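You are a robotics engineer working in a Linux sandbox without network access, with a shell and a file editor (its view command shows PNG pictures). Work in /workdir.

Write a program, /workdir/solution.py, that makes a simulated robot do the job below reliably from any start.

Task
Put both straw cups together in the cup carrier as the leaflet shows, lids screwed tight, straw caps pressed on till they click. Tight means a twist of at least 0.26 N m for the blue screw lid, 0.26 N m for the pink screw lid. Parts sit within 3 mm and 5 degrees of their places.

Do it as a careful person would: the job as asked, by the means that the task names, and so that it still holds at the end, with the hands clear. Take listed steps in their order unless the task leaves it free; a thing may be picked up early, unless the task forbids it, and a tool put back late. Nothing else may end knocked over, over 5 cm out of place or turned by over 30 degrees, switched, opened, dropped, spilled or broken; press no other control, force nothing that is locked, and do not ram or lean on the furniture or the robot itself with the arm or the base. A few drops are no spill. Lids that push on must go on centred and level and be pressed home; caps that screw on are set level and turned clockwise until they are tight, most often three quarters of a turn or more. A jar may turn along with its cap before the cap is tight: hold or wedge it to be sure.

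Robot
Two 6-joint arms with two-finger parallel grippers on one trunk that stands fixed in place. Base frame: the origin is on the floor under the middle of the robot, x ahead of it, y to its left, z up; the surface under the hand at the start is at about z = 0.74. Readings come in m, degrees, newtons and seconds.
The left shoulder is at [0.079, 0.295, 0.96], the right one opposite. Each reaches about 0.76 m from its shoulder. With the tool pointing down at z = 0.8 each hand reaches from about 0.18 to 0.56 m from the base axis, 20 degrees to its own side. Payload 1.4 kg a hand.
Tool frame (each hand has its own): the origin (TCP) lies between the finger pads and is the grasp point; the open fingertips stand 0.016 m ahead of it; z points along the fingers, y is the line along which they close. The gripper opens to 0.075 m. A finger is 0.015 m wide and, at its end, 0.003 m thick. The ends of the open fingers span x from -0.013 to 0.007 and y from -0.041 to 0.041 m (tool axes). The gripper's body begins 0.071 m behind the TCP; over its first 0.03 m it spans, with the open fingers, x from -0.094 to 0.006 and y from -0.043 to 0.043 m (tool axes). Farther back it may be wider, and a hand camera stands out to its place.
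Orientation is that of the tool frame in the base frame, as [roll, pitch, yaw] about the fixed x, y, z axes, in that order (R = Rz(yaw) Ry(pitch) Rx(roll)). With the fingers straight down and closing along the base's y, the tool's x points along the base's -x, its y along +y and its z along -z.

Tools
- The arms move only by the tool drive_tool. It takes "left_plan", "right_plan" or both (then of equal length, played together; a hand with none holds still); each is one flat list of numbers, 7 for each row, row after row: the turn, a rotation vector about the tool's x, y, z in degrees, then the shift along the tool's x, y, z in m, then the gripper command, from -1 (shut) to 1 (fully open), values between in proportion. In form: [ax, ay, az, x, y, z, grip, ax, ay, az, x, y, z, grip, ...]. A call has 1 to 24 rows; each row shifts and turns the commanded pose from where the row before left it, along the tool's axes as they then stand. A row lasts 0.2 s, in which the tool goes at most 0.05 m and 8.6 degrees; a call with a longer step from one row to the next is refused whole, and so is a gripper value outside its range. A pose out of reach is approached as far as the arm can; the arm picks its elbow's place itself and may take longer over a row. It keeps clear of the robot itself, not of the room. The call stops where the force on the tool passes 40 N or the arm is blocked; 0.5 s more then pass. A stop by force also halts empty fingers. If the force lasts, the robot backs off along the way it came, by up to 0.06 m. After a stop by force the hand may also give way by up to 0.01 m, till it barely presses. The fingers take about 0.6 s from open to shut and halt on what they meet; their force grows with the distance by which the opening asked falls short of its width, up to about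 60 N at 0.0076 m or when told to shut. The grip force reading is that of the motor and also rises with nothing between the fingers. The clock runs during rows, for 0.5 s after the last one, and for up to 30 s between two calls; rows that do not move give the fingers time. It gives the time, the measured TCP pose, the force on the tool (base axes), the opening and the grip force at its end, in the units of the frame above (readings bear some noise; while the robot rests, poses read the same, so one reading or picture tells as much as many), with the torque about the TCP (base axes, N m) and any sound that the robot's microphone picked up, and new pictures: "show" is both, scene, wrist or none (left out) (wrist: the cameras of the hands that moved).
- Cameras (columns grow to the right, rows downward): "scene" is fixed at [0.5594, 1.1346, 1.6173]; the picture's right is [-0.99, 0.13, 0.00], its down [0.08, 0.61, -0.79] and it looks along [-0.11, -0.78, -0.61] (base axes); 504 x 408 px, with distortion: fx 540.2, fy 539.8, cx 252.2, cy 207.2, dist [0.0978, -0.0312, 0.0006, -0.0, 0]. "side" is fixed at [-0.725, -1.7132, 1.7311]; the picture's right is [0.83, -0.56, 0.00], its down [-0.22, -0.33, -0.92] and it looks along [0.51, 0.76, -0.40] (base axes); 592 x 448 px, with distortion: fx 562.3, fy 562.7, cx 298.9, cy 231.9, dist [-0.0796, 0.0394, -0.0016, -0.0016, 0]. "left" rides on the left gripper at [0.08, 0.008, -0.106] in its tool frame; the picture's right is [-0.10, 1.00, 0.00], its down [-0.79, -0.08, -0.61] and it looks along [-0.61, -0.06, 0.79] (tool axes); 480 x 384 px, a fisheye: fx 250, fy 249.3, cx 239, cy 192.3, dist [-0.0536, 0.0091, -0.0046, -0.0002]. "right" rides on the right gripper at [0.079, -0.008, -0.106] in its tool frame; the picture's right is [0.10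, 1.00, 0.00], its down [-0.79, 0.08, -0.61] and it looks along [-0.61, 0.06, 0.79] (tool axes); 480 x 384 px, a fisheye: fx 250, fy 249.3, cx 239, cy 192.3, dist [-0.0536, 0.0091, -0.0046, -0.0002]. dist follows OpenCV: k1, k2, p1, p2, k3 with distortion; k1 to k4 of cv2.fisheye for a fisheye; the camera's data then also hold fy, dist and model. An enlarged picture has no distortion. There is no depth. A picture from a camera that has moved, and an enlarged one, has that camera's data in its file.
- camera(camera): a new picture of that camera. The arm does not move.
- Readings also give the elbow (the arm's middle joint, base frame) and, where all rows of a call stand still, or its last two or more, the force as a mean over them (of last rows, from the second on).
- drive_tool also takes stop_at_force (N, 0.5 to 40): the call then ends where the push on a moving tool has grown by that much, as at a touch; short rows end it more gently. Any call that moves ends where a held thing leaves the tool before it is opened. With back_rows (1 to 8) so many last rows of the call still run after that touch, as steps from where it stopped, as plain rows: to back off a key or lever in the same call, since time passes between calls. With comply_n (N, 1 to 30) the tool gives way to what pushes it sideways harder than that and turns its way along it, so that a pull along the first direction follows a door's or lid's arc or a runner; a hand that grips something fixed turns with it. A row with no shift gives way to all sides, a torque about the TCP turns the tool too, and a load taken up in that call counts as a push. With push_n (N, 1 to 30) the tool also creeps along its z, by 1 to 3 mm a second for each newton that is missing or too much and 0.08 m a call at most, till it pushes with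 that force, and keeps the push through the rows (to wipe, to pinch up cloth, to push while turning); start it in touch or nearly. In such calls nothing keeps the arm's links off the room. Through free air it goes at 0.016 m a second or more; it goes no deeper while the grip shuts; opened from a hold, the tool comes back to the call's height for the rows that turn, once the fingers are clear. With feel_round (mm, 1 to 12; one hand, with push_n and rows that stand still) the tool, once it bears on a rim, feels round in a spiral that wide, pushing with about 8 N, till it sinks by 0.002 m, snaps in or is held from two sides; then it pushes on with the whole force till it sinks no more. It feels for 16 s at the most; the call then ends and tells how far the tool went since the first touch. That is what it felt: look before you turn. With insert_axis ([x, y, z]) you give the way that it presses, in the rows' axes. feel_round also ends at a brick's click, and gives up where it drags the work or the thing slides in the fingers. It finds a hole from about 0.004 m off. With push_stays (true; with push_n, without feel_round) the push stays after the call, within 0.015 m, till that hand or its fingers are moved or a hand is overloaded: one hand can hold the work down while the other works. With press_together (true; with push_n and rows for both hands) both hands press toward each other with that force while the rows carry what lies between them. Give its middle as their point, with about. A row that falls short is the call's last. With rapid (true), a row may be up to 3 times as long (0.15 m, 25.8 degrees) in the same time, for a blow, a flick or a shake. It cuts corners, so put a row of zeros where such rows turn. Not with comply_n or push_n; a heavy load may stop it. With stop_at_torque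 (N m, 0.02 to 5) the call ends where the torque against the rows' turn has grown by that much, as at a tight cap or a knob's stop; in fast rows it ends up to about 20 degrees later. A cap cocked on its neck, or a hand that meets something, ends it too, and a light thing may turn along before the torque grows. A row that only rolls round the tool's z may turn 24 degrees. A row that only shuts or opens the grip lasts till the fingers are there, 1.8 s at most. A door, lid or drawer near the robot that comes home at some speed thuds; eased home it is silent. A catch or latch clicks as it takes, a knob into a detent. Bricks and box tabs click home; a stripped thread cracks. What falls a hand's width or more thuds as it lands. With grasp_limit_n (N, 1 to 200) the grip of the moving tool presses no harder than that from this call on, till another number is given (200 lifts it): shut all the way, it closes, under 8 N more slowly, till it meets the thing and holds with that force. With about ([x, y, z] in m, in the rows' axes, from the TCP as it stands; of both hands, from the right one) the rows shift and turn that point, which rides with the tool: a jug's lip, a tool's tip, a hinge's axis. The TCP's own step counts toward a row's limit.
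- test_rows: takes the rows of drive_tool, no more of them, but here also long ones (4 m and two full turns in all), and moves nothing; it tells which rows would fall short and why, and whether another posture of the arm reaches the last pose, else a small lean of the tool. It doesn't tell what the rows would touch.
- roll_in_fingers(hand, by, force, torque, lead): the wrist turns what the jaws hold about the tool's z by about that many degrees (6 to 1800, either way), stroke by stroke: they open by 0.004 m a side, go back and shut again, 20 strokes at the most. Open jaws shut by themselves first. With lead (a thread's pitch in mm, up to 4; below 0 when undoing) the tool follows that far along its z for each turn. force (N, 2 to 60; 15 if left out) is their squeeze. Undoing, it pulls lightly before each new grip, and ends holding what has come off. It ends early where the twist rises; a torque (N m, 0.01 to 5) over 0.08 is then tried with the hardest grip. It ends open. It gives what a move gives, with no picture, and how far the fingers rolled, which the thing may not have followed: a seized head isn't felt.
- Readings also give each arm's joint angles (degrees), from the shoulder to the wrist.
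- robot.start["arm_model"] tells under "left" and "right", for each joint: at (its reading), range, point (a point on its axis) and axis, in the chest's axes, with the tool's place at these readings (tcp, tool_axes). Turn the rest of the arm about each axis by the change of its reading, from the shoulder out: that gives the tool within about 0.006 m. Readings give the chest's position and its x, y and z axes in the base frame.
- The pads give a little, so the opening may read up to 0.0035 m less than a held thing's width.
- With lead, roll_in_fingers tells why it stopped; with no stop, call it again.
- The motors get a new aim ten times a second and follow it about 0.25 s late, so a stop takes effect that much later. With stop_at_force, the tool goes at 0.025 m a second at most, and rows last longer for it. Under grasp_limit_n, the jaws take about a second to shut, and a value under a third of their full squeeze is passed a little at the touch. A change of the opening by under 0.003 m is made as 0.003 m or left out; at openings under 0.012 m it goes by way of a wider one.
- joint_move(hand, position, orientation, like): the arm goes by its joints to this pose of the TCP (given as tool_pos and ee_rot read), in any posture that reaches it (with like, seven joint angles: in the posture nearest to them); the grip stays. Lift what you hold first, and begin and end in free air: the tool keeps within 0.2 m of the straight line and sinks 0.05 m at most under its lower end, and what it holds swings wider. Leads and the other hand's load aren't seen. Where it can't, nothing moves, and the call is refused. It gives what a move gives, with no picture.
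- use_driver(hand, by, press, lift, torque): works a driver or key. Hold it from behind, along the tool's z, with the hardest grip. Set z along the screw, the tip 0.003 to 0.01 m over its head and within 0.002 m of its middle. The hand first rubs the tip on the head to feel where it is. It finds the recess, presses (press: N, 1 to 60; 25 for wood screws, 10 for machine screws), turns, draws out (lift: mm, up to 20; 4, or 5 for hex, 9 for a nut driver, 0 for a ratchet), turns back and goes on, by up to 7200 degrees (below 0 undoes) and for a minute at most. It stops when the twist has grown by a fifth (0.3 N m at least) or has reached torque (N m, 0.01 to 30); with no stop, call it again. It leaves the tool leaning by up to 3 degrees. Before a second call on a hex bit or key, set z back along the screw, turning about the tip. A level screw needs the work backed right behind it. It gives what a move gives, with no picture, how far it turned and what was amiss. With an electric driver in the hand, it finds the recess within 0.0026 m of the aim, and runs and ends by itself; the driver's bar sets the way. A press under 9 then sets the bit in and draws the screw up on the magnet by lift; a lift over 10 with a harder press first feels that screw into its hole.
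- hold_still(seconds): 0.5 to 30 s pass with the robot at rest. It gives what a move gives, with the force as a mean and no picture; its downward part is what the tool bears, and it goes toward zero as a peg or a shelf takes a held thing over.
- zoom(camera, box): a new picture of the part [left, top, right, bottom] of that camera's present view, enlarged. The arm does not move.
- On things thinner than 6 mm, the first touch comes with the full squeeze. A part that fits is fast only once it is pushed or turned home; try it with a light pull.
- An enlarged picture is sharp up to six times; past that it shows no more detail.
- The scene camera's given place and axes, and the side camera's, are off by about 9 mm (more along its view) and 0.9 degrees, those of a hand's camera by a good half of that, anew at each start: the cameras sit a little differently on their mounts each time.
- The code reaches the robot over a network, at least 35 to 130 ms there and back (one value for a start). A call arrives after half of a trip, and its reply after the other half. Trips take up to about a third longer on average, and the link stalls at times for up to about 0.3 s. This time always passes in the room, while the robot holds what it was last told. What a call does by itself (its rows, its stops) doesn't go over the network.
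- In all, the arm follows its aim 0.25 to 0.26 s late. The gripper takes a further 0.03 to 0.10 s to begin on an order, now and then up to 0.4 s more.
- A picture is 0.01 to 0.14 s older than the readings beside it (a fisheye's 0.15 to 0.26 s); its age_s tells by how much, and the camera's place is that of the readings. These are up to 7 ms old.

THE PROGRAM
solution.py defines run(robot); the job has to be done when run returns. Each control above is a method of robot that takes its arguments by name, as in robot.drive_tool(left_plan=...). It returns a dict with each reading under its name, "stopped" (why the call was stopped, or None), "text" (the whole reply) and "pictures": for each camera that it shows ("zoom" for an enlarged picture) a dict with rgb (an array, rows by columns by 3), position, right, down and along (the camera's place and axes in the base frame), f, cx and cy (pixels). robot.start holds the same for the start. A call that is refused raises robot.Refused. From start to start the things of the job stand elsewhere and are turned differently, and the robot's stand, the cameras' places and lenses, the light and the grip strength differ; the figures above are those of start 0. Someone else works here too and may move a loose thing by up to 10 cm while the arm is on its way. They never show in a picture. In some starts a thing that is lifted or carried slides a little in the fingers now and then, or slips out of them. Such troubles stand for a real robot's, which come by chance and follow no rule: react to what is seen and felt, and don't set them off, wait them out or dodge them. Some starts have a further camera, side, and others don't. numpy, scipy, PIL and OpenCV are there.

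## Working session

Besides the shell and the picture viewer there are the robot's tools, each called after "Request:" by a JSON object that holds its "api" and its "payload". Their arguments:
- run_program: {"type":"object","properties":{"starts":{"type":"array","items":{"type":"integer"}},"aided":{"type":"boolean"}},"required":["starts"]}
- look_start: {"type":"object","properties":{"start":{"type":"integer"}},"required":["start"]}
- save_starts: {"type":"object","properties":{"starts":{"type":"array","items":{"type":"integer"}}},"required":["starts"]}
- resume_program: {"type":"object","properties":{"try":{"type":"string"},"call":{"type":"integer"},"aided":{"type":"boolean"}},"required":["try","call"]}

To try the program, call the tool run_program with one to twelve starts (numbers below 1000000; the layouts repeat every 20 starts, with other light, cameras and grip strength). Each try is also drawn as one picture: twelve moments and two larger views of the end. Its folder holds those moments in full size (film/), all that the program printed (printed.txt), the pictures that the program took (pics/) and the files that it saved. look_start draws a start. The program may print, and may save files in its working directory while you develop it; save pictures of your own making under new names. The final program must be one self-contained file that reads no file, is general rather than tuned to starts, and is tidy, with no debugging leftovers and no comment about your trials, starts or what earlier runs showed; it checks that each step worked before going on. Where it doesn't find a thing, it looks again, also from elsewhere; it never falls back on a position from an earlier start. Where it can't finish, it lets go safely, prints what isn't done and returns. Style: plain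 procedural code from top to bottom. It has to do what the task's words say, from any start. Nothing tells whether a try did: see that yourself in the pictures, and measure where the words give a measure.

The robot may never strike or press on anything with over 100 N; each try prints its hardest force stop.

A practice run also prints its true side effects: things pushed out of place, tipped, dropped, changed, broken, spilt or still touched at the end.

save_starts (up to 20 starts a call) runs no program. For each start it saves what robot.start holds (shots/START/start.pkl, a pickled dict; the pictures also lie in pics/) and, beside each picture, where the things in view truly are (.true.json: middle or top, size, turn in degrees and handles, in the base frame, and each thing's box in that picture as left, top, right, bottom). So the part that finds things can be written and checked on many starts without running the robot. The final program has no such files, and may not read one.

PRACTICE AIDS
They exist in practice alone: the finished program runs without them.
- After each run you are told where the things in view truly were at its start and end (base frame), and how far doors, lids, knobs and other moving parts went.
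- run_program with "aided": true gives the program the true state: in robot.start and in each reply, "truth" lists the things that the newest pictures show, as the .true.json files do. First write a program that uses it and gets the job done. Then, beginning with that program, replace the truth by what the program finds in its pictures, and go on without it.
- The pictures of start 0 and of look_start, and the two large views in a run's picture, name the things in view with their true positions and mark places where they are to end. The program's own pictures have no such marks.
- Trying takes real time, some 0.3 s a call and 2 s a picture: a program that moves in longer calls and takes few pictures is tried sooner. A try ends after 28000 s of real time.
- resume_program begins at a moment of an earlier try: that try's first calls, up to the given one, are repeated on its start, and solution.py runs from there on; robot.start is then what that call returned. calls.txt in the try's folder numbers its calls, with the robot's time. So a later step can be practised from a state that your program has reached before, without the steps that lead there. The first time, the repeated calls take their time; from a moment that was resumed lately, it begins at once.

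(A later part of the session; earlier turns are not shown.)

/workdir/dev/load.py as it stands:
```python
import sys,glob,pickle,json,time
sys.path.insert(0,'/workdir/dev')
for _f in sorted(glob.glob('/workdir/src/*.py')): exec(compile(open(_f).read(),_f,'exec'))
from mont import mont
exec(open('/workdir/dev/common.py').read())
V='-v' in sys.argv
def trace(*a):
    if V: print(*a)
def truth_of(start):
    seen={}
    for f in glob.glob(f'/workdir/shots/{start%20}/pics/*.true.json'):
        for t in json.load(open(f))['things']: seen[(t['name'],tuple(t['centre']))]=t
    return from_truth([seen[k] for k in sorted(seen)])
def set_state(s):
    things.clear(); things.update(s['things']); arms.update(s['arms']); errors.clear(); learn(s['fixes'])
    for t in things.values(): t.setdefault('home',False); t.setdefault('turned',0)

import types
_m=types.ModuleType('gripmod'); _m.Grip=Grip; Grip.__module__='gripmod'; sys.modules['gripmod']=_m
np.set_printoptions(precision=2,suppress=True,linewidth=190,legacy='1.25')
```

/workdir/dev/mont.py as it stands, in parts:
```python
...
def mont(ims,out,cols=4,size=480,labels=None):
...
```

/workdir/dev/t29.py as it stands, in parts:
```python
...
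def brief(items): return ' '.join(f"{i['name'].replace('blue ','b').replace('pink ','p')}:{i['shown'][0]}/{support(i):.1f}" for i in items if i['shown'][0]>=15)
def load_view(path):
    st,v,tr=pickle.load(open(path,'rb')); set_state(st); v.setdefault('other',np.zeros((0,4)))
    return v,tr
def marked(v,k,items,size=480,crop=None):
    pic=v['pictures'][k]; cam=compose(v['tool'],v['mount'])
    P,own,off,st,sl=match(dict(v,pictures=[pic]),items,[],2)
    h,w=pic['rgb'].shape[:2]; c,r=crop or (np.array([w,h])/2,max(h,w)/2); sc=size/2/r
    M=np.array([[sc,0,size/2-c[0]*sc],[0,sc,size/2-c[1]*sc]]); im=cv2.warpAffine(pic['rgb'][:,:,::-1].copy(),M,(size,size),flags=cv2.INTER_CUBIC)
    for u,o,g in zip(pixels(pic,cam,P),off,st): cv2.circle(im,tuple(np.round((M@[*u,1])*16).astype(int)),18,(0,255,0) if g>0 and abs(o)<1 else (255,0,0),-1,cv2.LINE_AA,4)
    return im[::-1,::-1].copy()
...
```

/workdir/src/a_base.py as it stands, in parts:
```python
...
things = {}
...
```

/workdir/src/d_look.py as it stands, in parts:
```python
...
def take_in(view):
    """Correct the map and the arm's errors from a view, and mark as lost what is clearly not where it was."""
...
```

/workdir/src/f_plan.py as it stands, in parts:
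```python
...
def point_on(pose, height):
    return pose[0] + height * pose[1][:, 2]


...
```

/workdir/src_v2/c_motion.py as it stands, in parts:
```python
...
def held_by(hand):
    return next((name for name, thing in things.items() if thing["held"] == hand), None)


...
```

View /workdir/v/s.jpg

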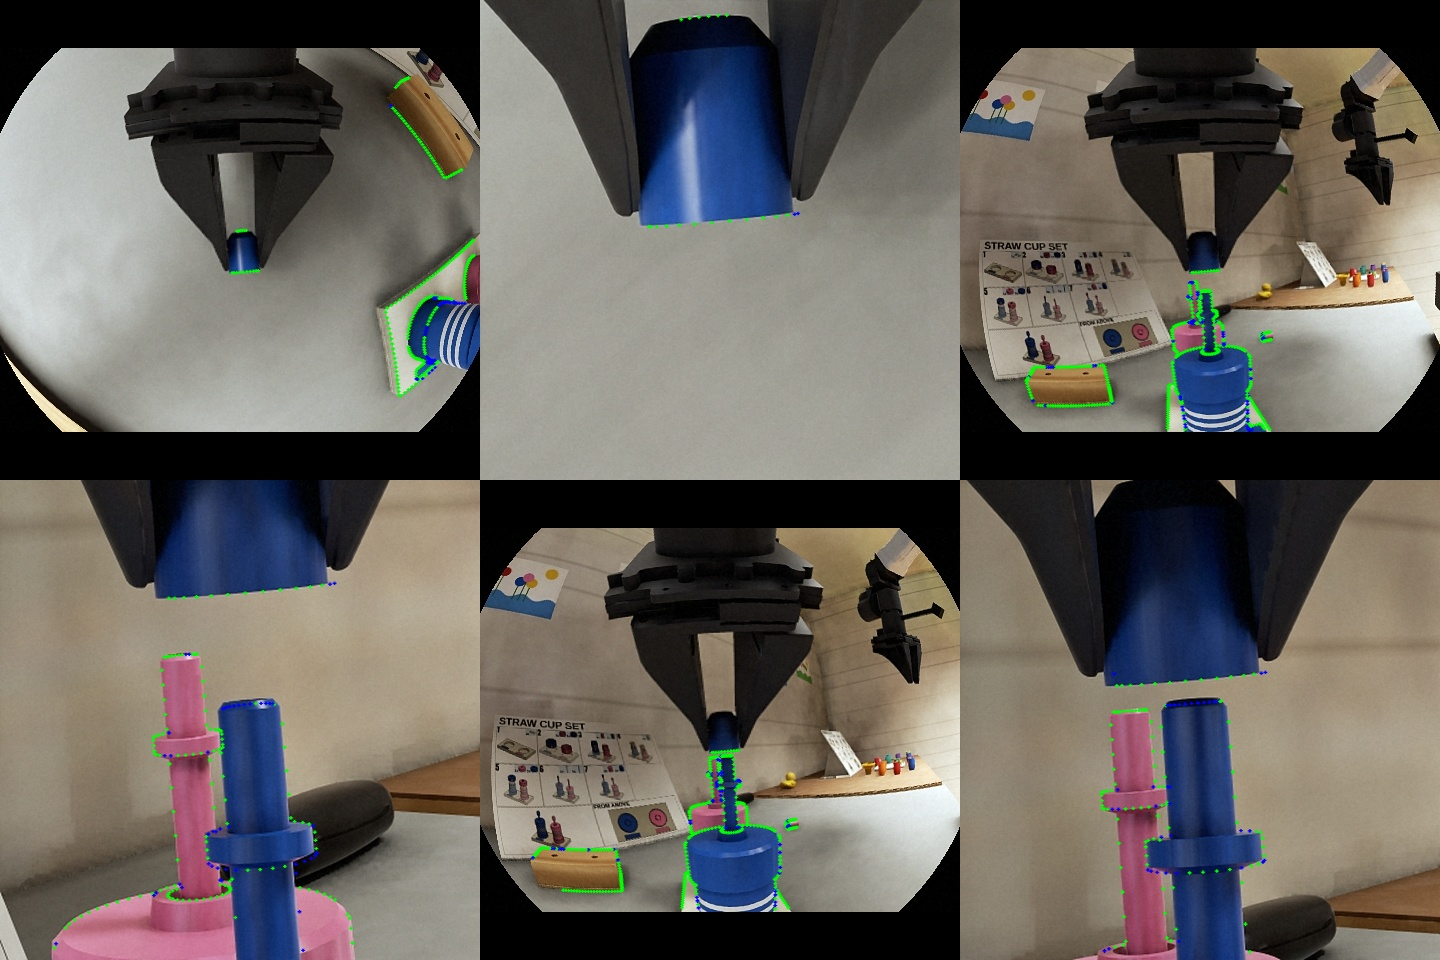

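```bash
cd /workdir && export OMP_NUM_THREADS=1 OPENBLAS_NUM_THREADS=1; cat > dev/t50.py <<'E'
exec(open('/workdir/dev/t29.py').read())
# in-hand pose at the pinch and after each look
for run_ in sys.argv[2:]:
  last=None
  for f in sorted(glob.glob(f'/workdir/runs/{run_}/view_*.pkl'),key=lambda f:int(f.split('_')[-1][:-4])):
    s,v,tr=pickle.load(open(f,'rb')); set_state(s); h=held_by(v['hand'])
    if not h or sys.argv[1] not in h: last=None; continue
    t=things[h]; a=t['in_hand'][1][:,2]; out=(1000*point_on(t['in_hand'],t['grip'].height)).round(1),round(np.degrees(np.arctan2(-a[0],-a[2])),1),round(np.degrees(np.arcsin(a[1])),1)
    if last is None or np.linalg.norm(out[0]-last[0])>.3 or abs(out[1]-last[1])>.3: print(run_,f.split('_')[-1][:-4],h,'PINCH' if last is None else '     ',*out,t['grip'].tilt,round(1000*v['gap'],1))
    last=out
E
python3 dev/t50.py cap 021_start42 021_start53 | head -40; python3 dev/t50.py straw 021_start42 021_start53;  python3 dev/t36.py 021_start42 021_start53 -p 'ONLY="straw"' | grep -v "in hand"; sed -n '/^\[69 /,/^\[88 /p' runs/021_start53/printed.txt | cut -c1-220
```

```text
021_start42 507 blue cap PINCH [1.3 0.  9.5] 110.1 0.0 110 17.2
021_start42 509 blue cap       [2.5 0.3 7.8] 113.2 0.2 110 17.2
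021_start42 529 blue cap PINCH [-1.5 -0.  11. ] 64.8 -0.1 65 17.2
021_start42 532 blue cap       [-1.1  0.2 10.7] 66.0 -0.2 65 17.2
021_start42 539 blue cap       [-0.9  0.  11. ] 61.8 -0.7 65 17.2
021_start42 592 pink cap PINCH [0.2 0.  9.6] -75.2 -0.1 -75 17.2
021_start42 595 pink cap       [0.  0.4 9.6] -73.2 -0.4 -75 17.2
021_start53 559 blue cap PINCH [ 2.   0.  10.2] 63.2 89.9 -70 23.6
021_start53 561 blue cap       [ 1.6 -1.4 10.6] 51.9 89.6 -70 23.6
021_start53 582 blue cap PINCH [-1.4  0.  11.2] 60.0 -0.1 60 17.5
021_start53 585 blue cap       [-3.2 -0.8 12.8] 58.6 0.1 60 17.5
021_start53 590 blue cap       [-3.4 -0.9 12.7] 61.3 -0.0 60 17.5
021_start53 633 blue cap       [-3.4 -1.1 12.7] 61.7 0.1 60 17.5
021_start53 653 blue cap       [-3.3 -1.1 12.7] 61.4 0.1 60 17.5
021_start53 762 blue cap PINCH [-0.3 -0.  10.2] 84.9 0.1 85 17.3
021_start53 765 blue cap       [1.  0.2 9.1] 87.7 1.0 85 17.3
021_start53 772 blue cap       [2.  0.3 7.2] 85.8 0.9 85 17.3
021_start53 784 blue cap       [2.2 0.3 7.1] 86.6 0.9 85 17.3
021_start53 789 blue cap       [2.5 0.4 6.4] 87.0 0.9 85 17.3
021_start53 811 blue cap       [2.7 0.4 6.5] 87.4 0.9 85 17.3
021_start53 816 blue cap       [2.8 0.3 5.8] 86.9 0.8 85 17.3
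021_start53 855 blue cap PINCH [ 1.   0.  12.5] 10.0 -0.1 10 17.1
021_start53 858 blue cap       [-0.3  0.5 12.8] 9.5 0.1 10 17.1
021_start53 864 blue cap       [-0.5  0.6 12.9] 9.9 0.2 10 17.1
021_start53 883 blue cap PINCH [ 0.1 -0.   7.3] 10.0 -0.1 10 16.9
021_start53 886 blue cap       [-0.1  0.5  7.3] 11.5 0.5 10 16.9
021_start53 893 blue cap       [-0.1  0.6  7.4] 10.9 0.5 10 16.9
021_start53 910 blue cap       [-0.2  0.5  7.4] 11.7 0.3 10 16.9
021_start53 930 blue cap PINCH [-0.5  0.   9.5] 10.2 -0.0 10 16.9
021_start53 933 blue cap       [-0.3  0.6  9.1] 11.7 0.5 10 16.9
021_start53 939 blue cap       [-0.5  1.3 11. ] 4.8 2.4 10 16.9
021_start53 972 blue cap PINCH [-1.   0.   6.6] 9.5 0.4 10 16.7
021_start53 975 blue cap       [-0.9  0.6  6.6] 11.2 0.9 10 16.7
021_start53 979 blue cap       [-0.7  0.6  6.2] 11.2 1.0 10 16.7
021_start53 997 blue cap       [-0.8  0.5  6.4] 12.9 0.9 10 16.7
021_start53 1012 blue cap       [-1.   0.4  6.6] 14.2 1.0 10 16.7
021_start42 413 blue straw PINCH [2.8 0.  9.8] 40.5 -0.3 40 6.9
021_start42 417 blue straw       [ 0.8 -0.3  9.8] 40.7 -1.0 40 6.8
021_start42 422 blue straw       [-0.8  0.  11.7] 41.7 -0.3 40 6.8
021_start42 430 blue straw       [-1.4  0.1 11.2] 41.8 -0.3 40 6.8
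021_start42 448 pink straw PINCH [-1.4  0.   7.7] 34.8 0.0 35 6.9
021_start42 452 pink straw       [-3.2 -0.1  8.2] 36.6 -0.3 35 6.9
021_start53 466 blue straw PINCH [ 2.7 -0.   8.3] 55.5 0.0 55 6.7
021_start53 469 blue straw       [1.1 0.3 8. ] 55.0 0.3 55 6.7
021_start53 474 blue straw       [0.8 0.3 8.7] 54.7 0.4 55 6.7
021_start53 515 pink straw PINCH [ 0.2  0.  10.3] 50.1 0.0 50 6.7
021_start53 518 pink straw       [-1.   0.4 10.4] 49.3 -0.2 50 6.7
021_start53 525 pink straw       [-0.9  0.5 10.2] 49.6 0.1 50 6.7
021_start42 417 blue straw 18.0 [-0.3  0.4 -1. ] 0.8 [2] 
021_start42 422 blue straw 2.7 [-0.2 -0.3 -1.3] 0.5 [2] 
021_start42 426 blue straw -6.9 [-1.3 -0.2  0.1] 1.5 [3] 
021_start42 430 blue straw -14.7 [0.1 0.4 0.3] 0.4 [2] 
021_start42 452 pink straw 16.2 [-1.6  0.   0.2] 0.2 [2] 
021_start42 459 pink straw -1.2 [-1.4 -0.   0.8] 0.4 [2] 
021_start42 465 pink straw 7.8 [-1.8 -0.1  0.8] 0.1 [2] 
021_start42 470 pink straw 8.9 [-2.2  0.1 -0.1] 0.6 [2] 
021_start42 476 pink straw 1.2 [-1.4 -0.2  0.2] 0.6 [2] 
021_start42 484 pink straw -2.0 [-1.1  0.  -0.1] 1.1 [3] 
021_start42 488 pink straw -11.8 [-2.9  0.5  0.2] 0.3 [2] 
021_start53 469 blue straw 19.4 [ 1.6  0.3 -0.6] 0.6 [2] 
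021_start53 474 blue straw 0.9 [ 1.6  0.4 -1.1] 0.6 [3] 
021_start53 479 blue straw 7.5 [0.7 0.3 0.5] 0.4 [2] 
021_start53 483 blue straw 7.7 [ 1.5  0.  -0.3] 0.6 [2] 
021_start53 487 blue straw 7.5 [ 1.3  0.7 -0.5] 0.9 [2] 
021_start53 492 blue straw -10.3 [-1.   0.9  0.7] 1.5 [4] 
021_start53 496 blue straw -14.3 [-1.5  0.3  0.7] 0.4 [2] 
021_start53 518 pink straw 17.8 [ 0.3  0.1 -0.2] 0.2 [0] 
021_start53 525 pink straw 1.3 [ 0.5 -1.   0.3] 0.6 [1] 
021_start53 529 pink straw 5.4 [-0.9  0.3  1.4] 0.4 [1] 
021_start53 533 pink straw -7.2 [ 0.1  0.7 -0.2] 1.4 [2] 
021_start53 537 pink straw -14.0 [ 0.7  0.5 -0. ] 0.5 [0] 
straw      14 mean [-0.1  0.1 -0.1] sd [1.3 0.4 0.7] xy rms 1.35 max 2.2
straw in   9 mean [-0.9  0.3  0.3] sd [1.  0.3 0.4] xy rms 1.47 max 3.0
all xy 1.4 z 0.64 base unseen 1 of 23 13s
[69 94s]    in hand pink bumper 0.66 [198] 0 -25
[69 94s]   look r innov [-0.   0.1  0.  -1.   1.5 -1.4] carrier:300/0.9 stand:25/0.8 bbasket:123/0.8 bcap:35/1.0 pbumper:199/0.6 pcup:13/0.8 bbumper:112/0.8 
[69 94s] align pink bumper [-7.43 -0.45 12.6 ] 0.5 in hand [ 4.39  0.3  32.09]
        truth pink bumper [0.487, -0.129] z0.768 yaw 104 t2 | cup carrier [0.448, -0.098] z0.74 yaw -41 t0
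[73 97s]   look r innov [-0.1  0.   0.1 -0.   0.6 -0.3] carrier:287/0.9 stand:22/1.0 bbasket:106/0.8 bcap:35/0.9 pbumper:224/0.6 bbumper:104/0.8 
[73 97s] align pink bumper [-0.12  0.18  4.4 ] 0.1 in hand [ 4.4   0.3  32.09]
        truth pink bumper [0.491, -0.129] z0.76 yaw 104 t1 | cup carrier [0.448, -0.098] z0.74 yaw -41 t0
[76 99s]   look r innov [ 0.  -0.   0.  -0.1  0.3  0. ] carrier:260/0.9 stand:18/0.9 bbasket:91/0.7 bcap:33/0.9 pbumper:176/0.8 bbumper:105/0.9 
[76 99s] entering pink bumper [-4.53 -0.87 -7.65] [-4.6 -2.   0.7]
        truth pink bumper [0.486, -0.131] z0.746 yaw 104 t2 | cup carrier [0.448, -0.099] z0.74 yaw -42 t0
[77 100s]    TEXT stopped in row 1 (right hand): the held thing left the tool; the commanded pose is now the measured one
pink bumper: stopped in row 1 (right hand): the held thing left the tool; the commanded pose is now the measured one
[79 102s]    in hand pink bumper 0.79 [120] 0 0
[79 102s]   look r innov [-0.   0.1 -0.1 -0.5  0.8 -1. ] carrier:209/1.0 stand:23/0.9 bbasket:126/0.8 bcap:35/1.0 pbumper:120/0.8 pcup:14/1.0 bbumper:112/0.8 
[82 105s]    in hand pink bumper 0.76 [216] 0 0
[82 105s]   look r innov [-0.3  0.  -0.1  1.2 -0.8 -1. ] carrier:244/0.9 stand:81/0.7 bcup:13/0.7 bcap:34/0.9 pbumper:216/0.8 pcup:119/0.7 plid:47/0.8 bbumper:51/1.0 bstraw:28/1.0 pstraw:83/0.7 
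[82 105s] align pink bumper [-4.43 -1.97 14.93] 0.7 in hand [ 2.45  0.54 36.67]
        truth pink bumper [0.49, -0.132] z0.771 yaw 59 t2 | cup carrier [0.448, -0.099] z0.74 yaw -42 t0
[83 107s]    nudge [-1.36 -1.85  2.78] [ 0.    0.    0.   -0.38  0.37  0.  ]
[84 108s]    nudge [-0.1  -1.21  2.49] [ 0.    0.    0.   -0.1   0.31  0.  ]
[85 109s]    nudge [-0.56  0.34  2.95] [ 0.    0.    0.   -0.15  0.    0.59]
[88 110s]   look r innov [-0.2  0.  -0.2 -0.9 -0.2 -0.5] carrier:246/0.8 stand:78/0.8 bcap:35/0.9 pbumper:242/0.7 pcup:123/0.7 plid:52/0.9 bbumper:49/1.0 bstraw:25/0.9 pstraw:67/0.7 
```

```bash
cd /workdir && export OMP_NUM_THREADS=1 OPENBLAS_NUM_THREADS=1; cat dev/t44.py; python3 dev/t44.py 021_start42 021_start53 2>&1 | grep -i "straw\|cap"; python3 - <<'E'
import json,glob
t=json.load(open('/workdir/shots/2/pics/000_scene.true.json'))['things']
for x in t:
    if 'straw' in x['name']: print(x)
E
```

```text
exec(open('/workdir/dev/t29.py').read())
# residuals of each model edge in the enlargements
HELD=None
for a in sys.argv:
    if '=' in a: exec(a)
G={}
for run_ in [a for a in sys.argv[1:] if a[0]=='0']:
    for f in sorted(glob.glob(f'/workdir/runs/{run_}/view_*.pkl')):
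        n=int(f[-7:-4])
        if run_=='019_start40' and (137<=n<=142 or 320<n<355) or run_=='020_start45' and n>556: continue
        v,tr=load_view(f)
        if len(v['raw'])<2: continue
        take_in(v); items=LAST['items']; eye=compose(v['tool'],v['mount'])[0]
        for pic in v['pictures'][1:]:
            P,own,off,st,sl=match(dict(v,pictures=[pic]),items,[],3)
            for p,w,o,g,s in zip(P,own,off,st,sl):
                it=items[w]; k=it['kind']
                if HELD is not None and bool(it['held'])!=HELD or g<.3 or support(it)<.45 or k=='bumper' and it['held']: continue
                R=it['pose'][1]; l=1000*(p-it['pose'][0])@R; s=s@R/1000
                if k=='carrier':
                    r=np.hypot(abs(l[0])-POCKET[0],l[1]-POCKET[1])
                    if abs(r-POCKET[2])<.01: key=('pocket',); d=[np.array([(abs(l[0])-POCKET[0])*np.sign(l[0]),l[1]-POCKET[1],0])/r,np.array([np.sign(l[0]),0,0]),np.array([0,1.,0])]
                    elif abs(s[0])>abs(s[1]) and (abs(abs(l[0])-CARRIER[0])<.01 or abs(abs(abs(l[0])-POCKET[0])-LABEL[0])<.01): key=('x',round(abs(l[0]),1)); d=[np.array([np.sign(l[0]),0,0])]
                    else: key=('y',round(l[1],1)); d=[np.array([0,1.,0])]
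                    if key[0]=='y' and not any(abs(l[1]-y)<.01 for y in (*LABEL[1:],CARRIER[1],-CARRIER[1])): continue
                elif k in PROFILE:
                    r=np.hypot(*l[:2]); rad=np.array([*l[:2],0])/r
                    hs=[h for _,h in PROFILE[k]]+[0]+list(STRIPES)*(k=='cup')
                    if min(abs(np.array(hs)-l[2]))<.01:
                        e=1000*(eye-it['pose'][0])@R; key=(round(r,1),round(l[2],1),'near' if rad@unit(e*[1,1,0])>0 else 'far'); d=[rad]
                    else: key=(round(r,1),'sil'); d=[rad]
                else: continue
                G.setdefault((k,*key),[]).append([o,*[s@x for x in d]])
for key in sorted(G,key=str):
    A=np.array(G[key])
    if len(A)<25: continue
    x=np.zeros(A.shape[1]-1)
    for _ in range(10):
        r=A[:,0]-A[:,1:]@x; w=1/(1+(r/.7)**2); x=np.linalg.solve((A[:,1:].T*w)@A[:,1:]+1e-3*np.eye(len(x)),(A[:,1:].T*w)@A[:,0])
    print(key,len(A),x.round(2),'mad mm',np.round(np.median(abs(r))/np.sqrt((A[:,1]**2).mean()),2))
('cap', 4.2, -0.0, 'near') 301 [0.12] mad mm 0.21
('cap', 4.2, 0.0, 'far') 212 [-0.45] mad mm 0.36
('cap', 5.1, 24.0, 'far') 266 [-0.05] mad mm 0.15
('cap', 5.1, 24.0, 'near') 30 [-0.17] mad mm 1.22
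('cap', 9.0, 'sil') 380 [0.] mad mm 0.15
('cap', 9.0, -0.0, 'far') 714 [0.15] mad mm 0.16
('cap', 9.0, -0.0, 'near') 616 [-0.05] mad mm 0.1
('cap', 9.0, 19.0, 'far') 135 [-0.03] mad mm 0.08
('cap', 9.0, 19.0, 'near') 42 [0.08] mad mm 0.15
('straw', 2.6, 130.0, 'far') 119 [0.05] mad mm 0.2
('straw', 2.6, 130.0, 'near') 127 [-0.16] mad mm 0.22
('straw', 2.7, 130.0, 'far') 109 [-0.05] mad mm 0.32
('straw', 2.7, 130.0, 'near') 109 [-0.36] mad mm 0.18
('straw', 3.3, 130.0, 'far') 464 [0.01] mad mm 0.7
('straw', 3.3, 130.0, 'near') 866 [0.32] mad mm 1.56
('straw', 4.0, 'sil') 2840 [-0.07] mad mm 0.15
('straw', 4.0, 0.0, 'near') 138 [-0.03] mad mm 0.07
('straw', 4.0, 129.0, 'far') 42 [-0.12] mad mm 0.1
('straw', 4.0, 129.0, 'near') 33 [0.03] mad mm 0.19
('straw', 6.8, 'sil') 766 [-0.12] mad mm 0.12
('straw', 6.8, 111.5, 'far') 42 [0.21] mad mm 0.24
('straw', 6.8, 111.5, 'near') 1587 [-0.08] mad mm 0.27
('straw', 6.8, 114.5, 'far') 915 [-0.17] mad mm 0.26
('straw', 6.8, 114.5, 'near') 156 [-0.16] mad mm 0.24
{'name': 'blue straw', 'centre': [0.612, -0.106, 0.81], 'size': [0.014, 0.014, 0.13], 'yaw': 3.0, 'tilt': 0, 'foot_top_z': [0.745, 0.875], 'box': [149, 141, 160, 188]}
{'name': 'pink straw', 'centre': [0.615, -0.166, 0.81], 'size': [0.014, 0.014, 0.13], 'yaw': 3.0, 'tilt': 0, 'foot_top_z': [0.745, 0.875], 'box': [160, 125, 170, 170]}
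{'name': 'blue straw cap', 'centre': [0.601, 0.249, 0.749], 'size': [0.018, 0.018, 0.024], 'yaw': -159.0, 'tilt': 89, 'foot_top_z': [0.74, 0.758], 'box': [64, 343, 84, 358]}
{'name': 'pink straw cap', 'centre': [0.524, -0.215, 0.749], 'size': [0.018, 0.018, 0.024], 'yaw': -100.0, 'tilt': 89, 'foot_top_z': [0.74, 0.758], 'box': [215, 168, 227, 181]}
{'name': 'straw stand', 'centre': [0.614, -0.136, 0.76], 'size': [0.12, 0.06, 0.04], 'yaw': -87.0, 'tilt': 0, 'foot_top_z': [0.74, 0.78], 'box': [137, 160, 188, 211]}
```

```bash
cd /workdir && export OMP_NUM_THREADS=1 OPENBLAS_NUM_THREADS=1; cat > dev/t51.py <<'E'
exec(open('/workdir/dev/t29.py').read())
tiles=[]
for n in sys.argv[2:]:
    if n[0]=='-': continue
    v,tr=load_view(f'/workdir/runs/{sys.argv[1]}/view_{int(n):03d}.pkl'); take_in(v); items=LAST['items']; print(n,brief(items))
    tiles+=[marked(v,k,items,480) for k in range(len(v['pictures']))]
mont(tiles,'/workdir/v/s.jpg',3,480)
E
python3 dev/t51.py 021_start53 466 469 -v
```

```text
   in hand blue straw 0.83 [144] 0 0
   fit 7 [-0.1 -0.   0.   0.1 -0.1 -1.4] prior [0.3 0.4 0.3 1.5 1.4 2.1] stand:42/1.0 bstraw:144/0.8 pstraw:83/0.7
466 stand:42/1.0 bstraw:144/0.8 pstraw:83/0.7
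   in hand blue straw 0.81 [134] 0 0
   fit 7 [ 0.1  0.3  0.  -1.   1.2  0.6] prior [0.6 0.6 0.6 2.6 2.6 3.7] carrier:22/1.0 stand:42/0.9 bstraw:132/0.8 pcap:59/0.8 pstraw:80/1.0 pcup:20/0.9 plid:81/0.9
469 carrier:22/1.0 stand:42/0.9 bstraw:132/0.8 pcap:59/0.8 pstraw:80/1.0 pcup:20/0.9 plid:81/0.9
```

View /workdir/v/s.jpg

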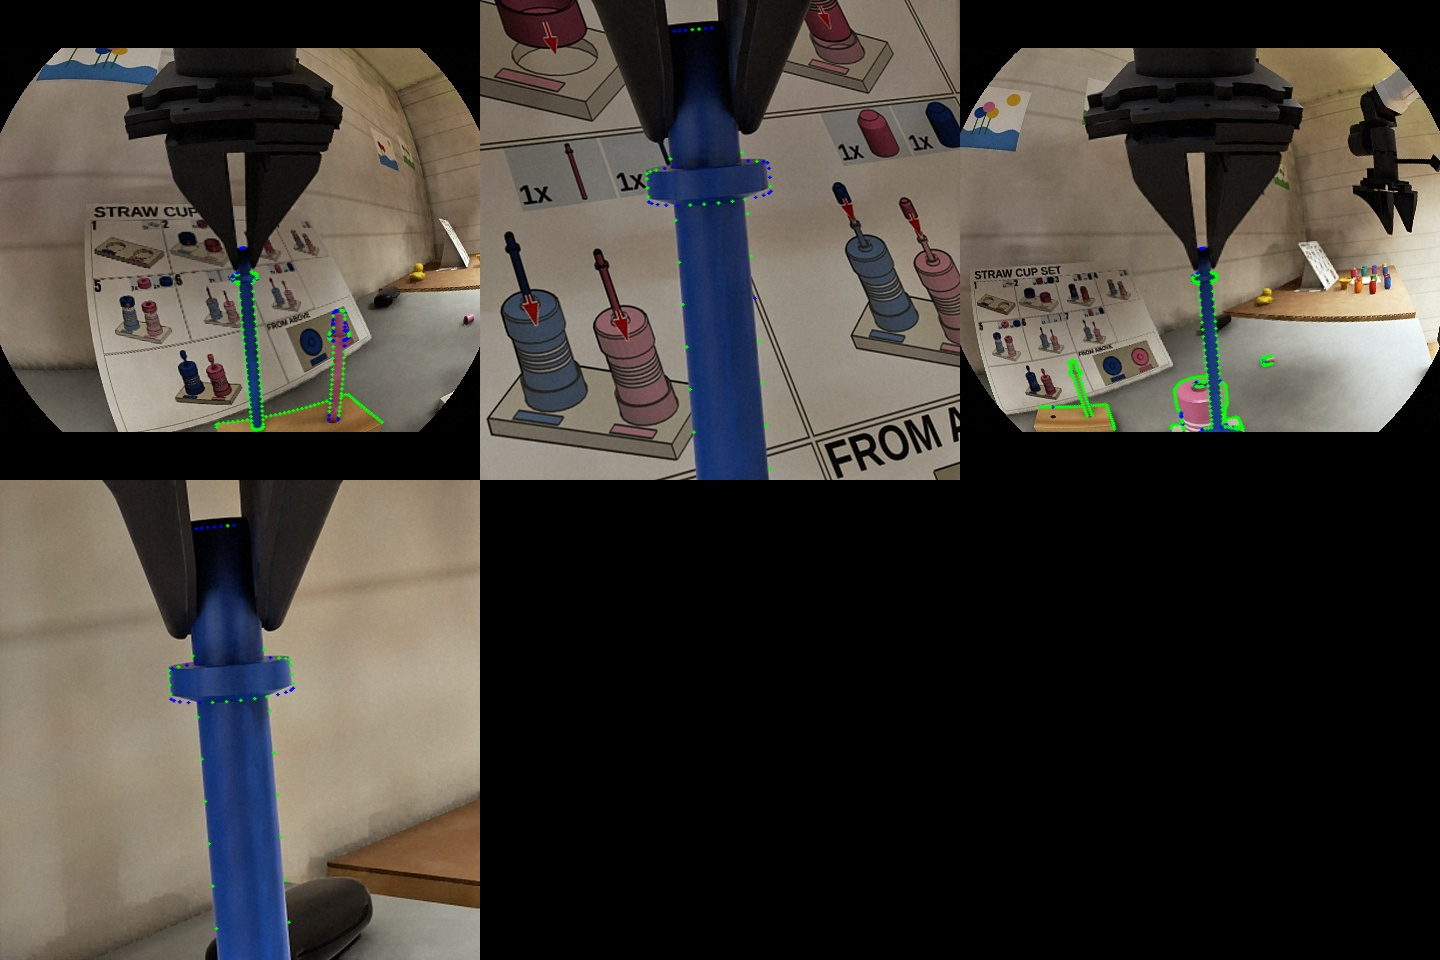

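```bash
cd /workdir; ls; wc -l src/*
```

```text
__pycache__
all.txt
dev
pics
runs
shots
solution.py
src
src_v1
src_v2
start0
v
  219 src/a_base.py
  426 src/b_vision.py
  295 src/c_motion.py
  198 src/d_look.py
  246 src/e_find.py
  206 src/f_plan.py
  412 src/g_skills.py
   95 src/h_job.py
 2097 total
```

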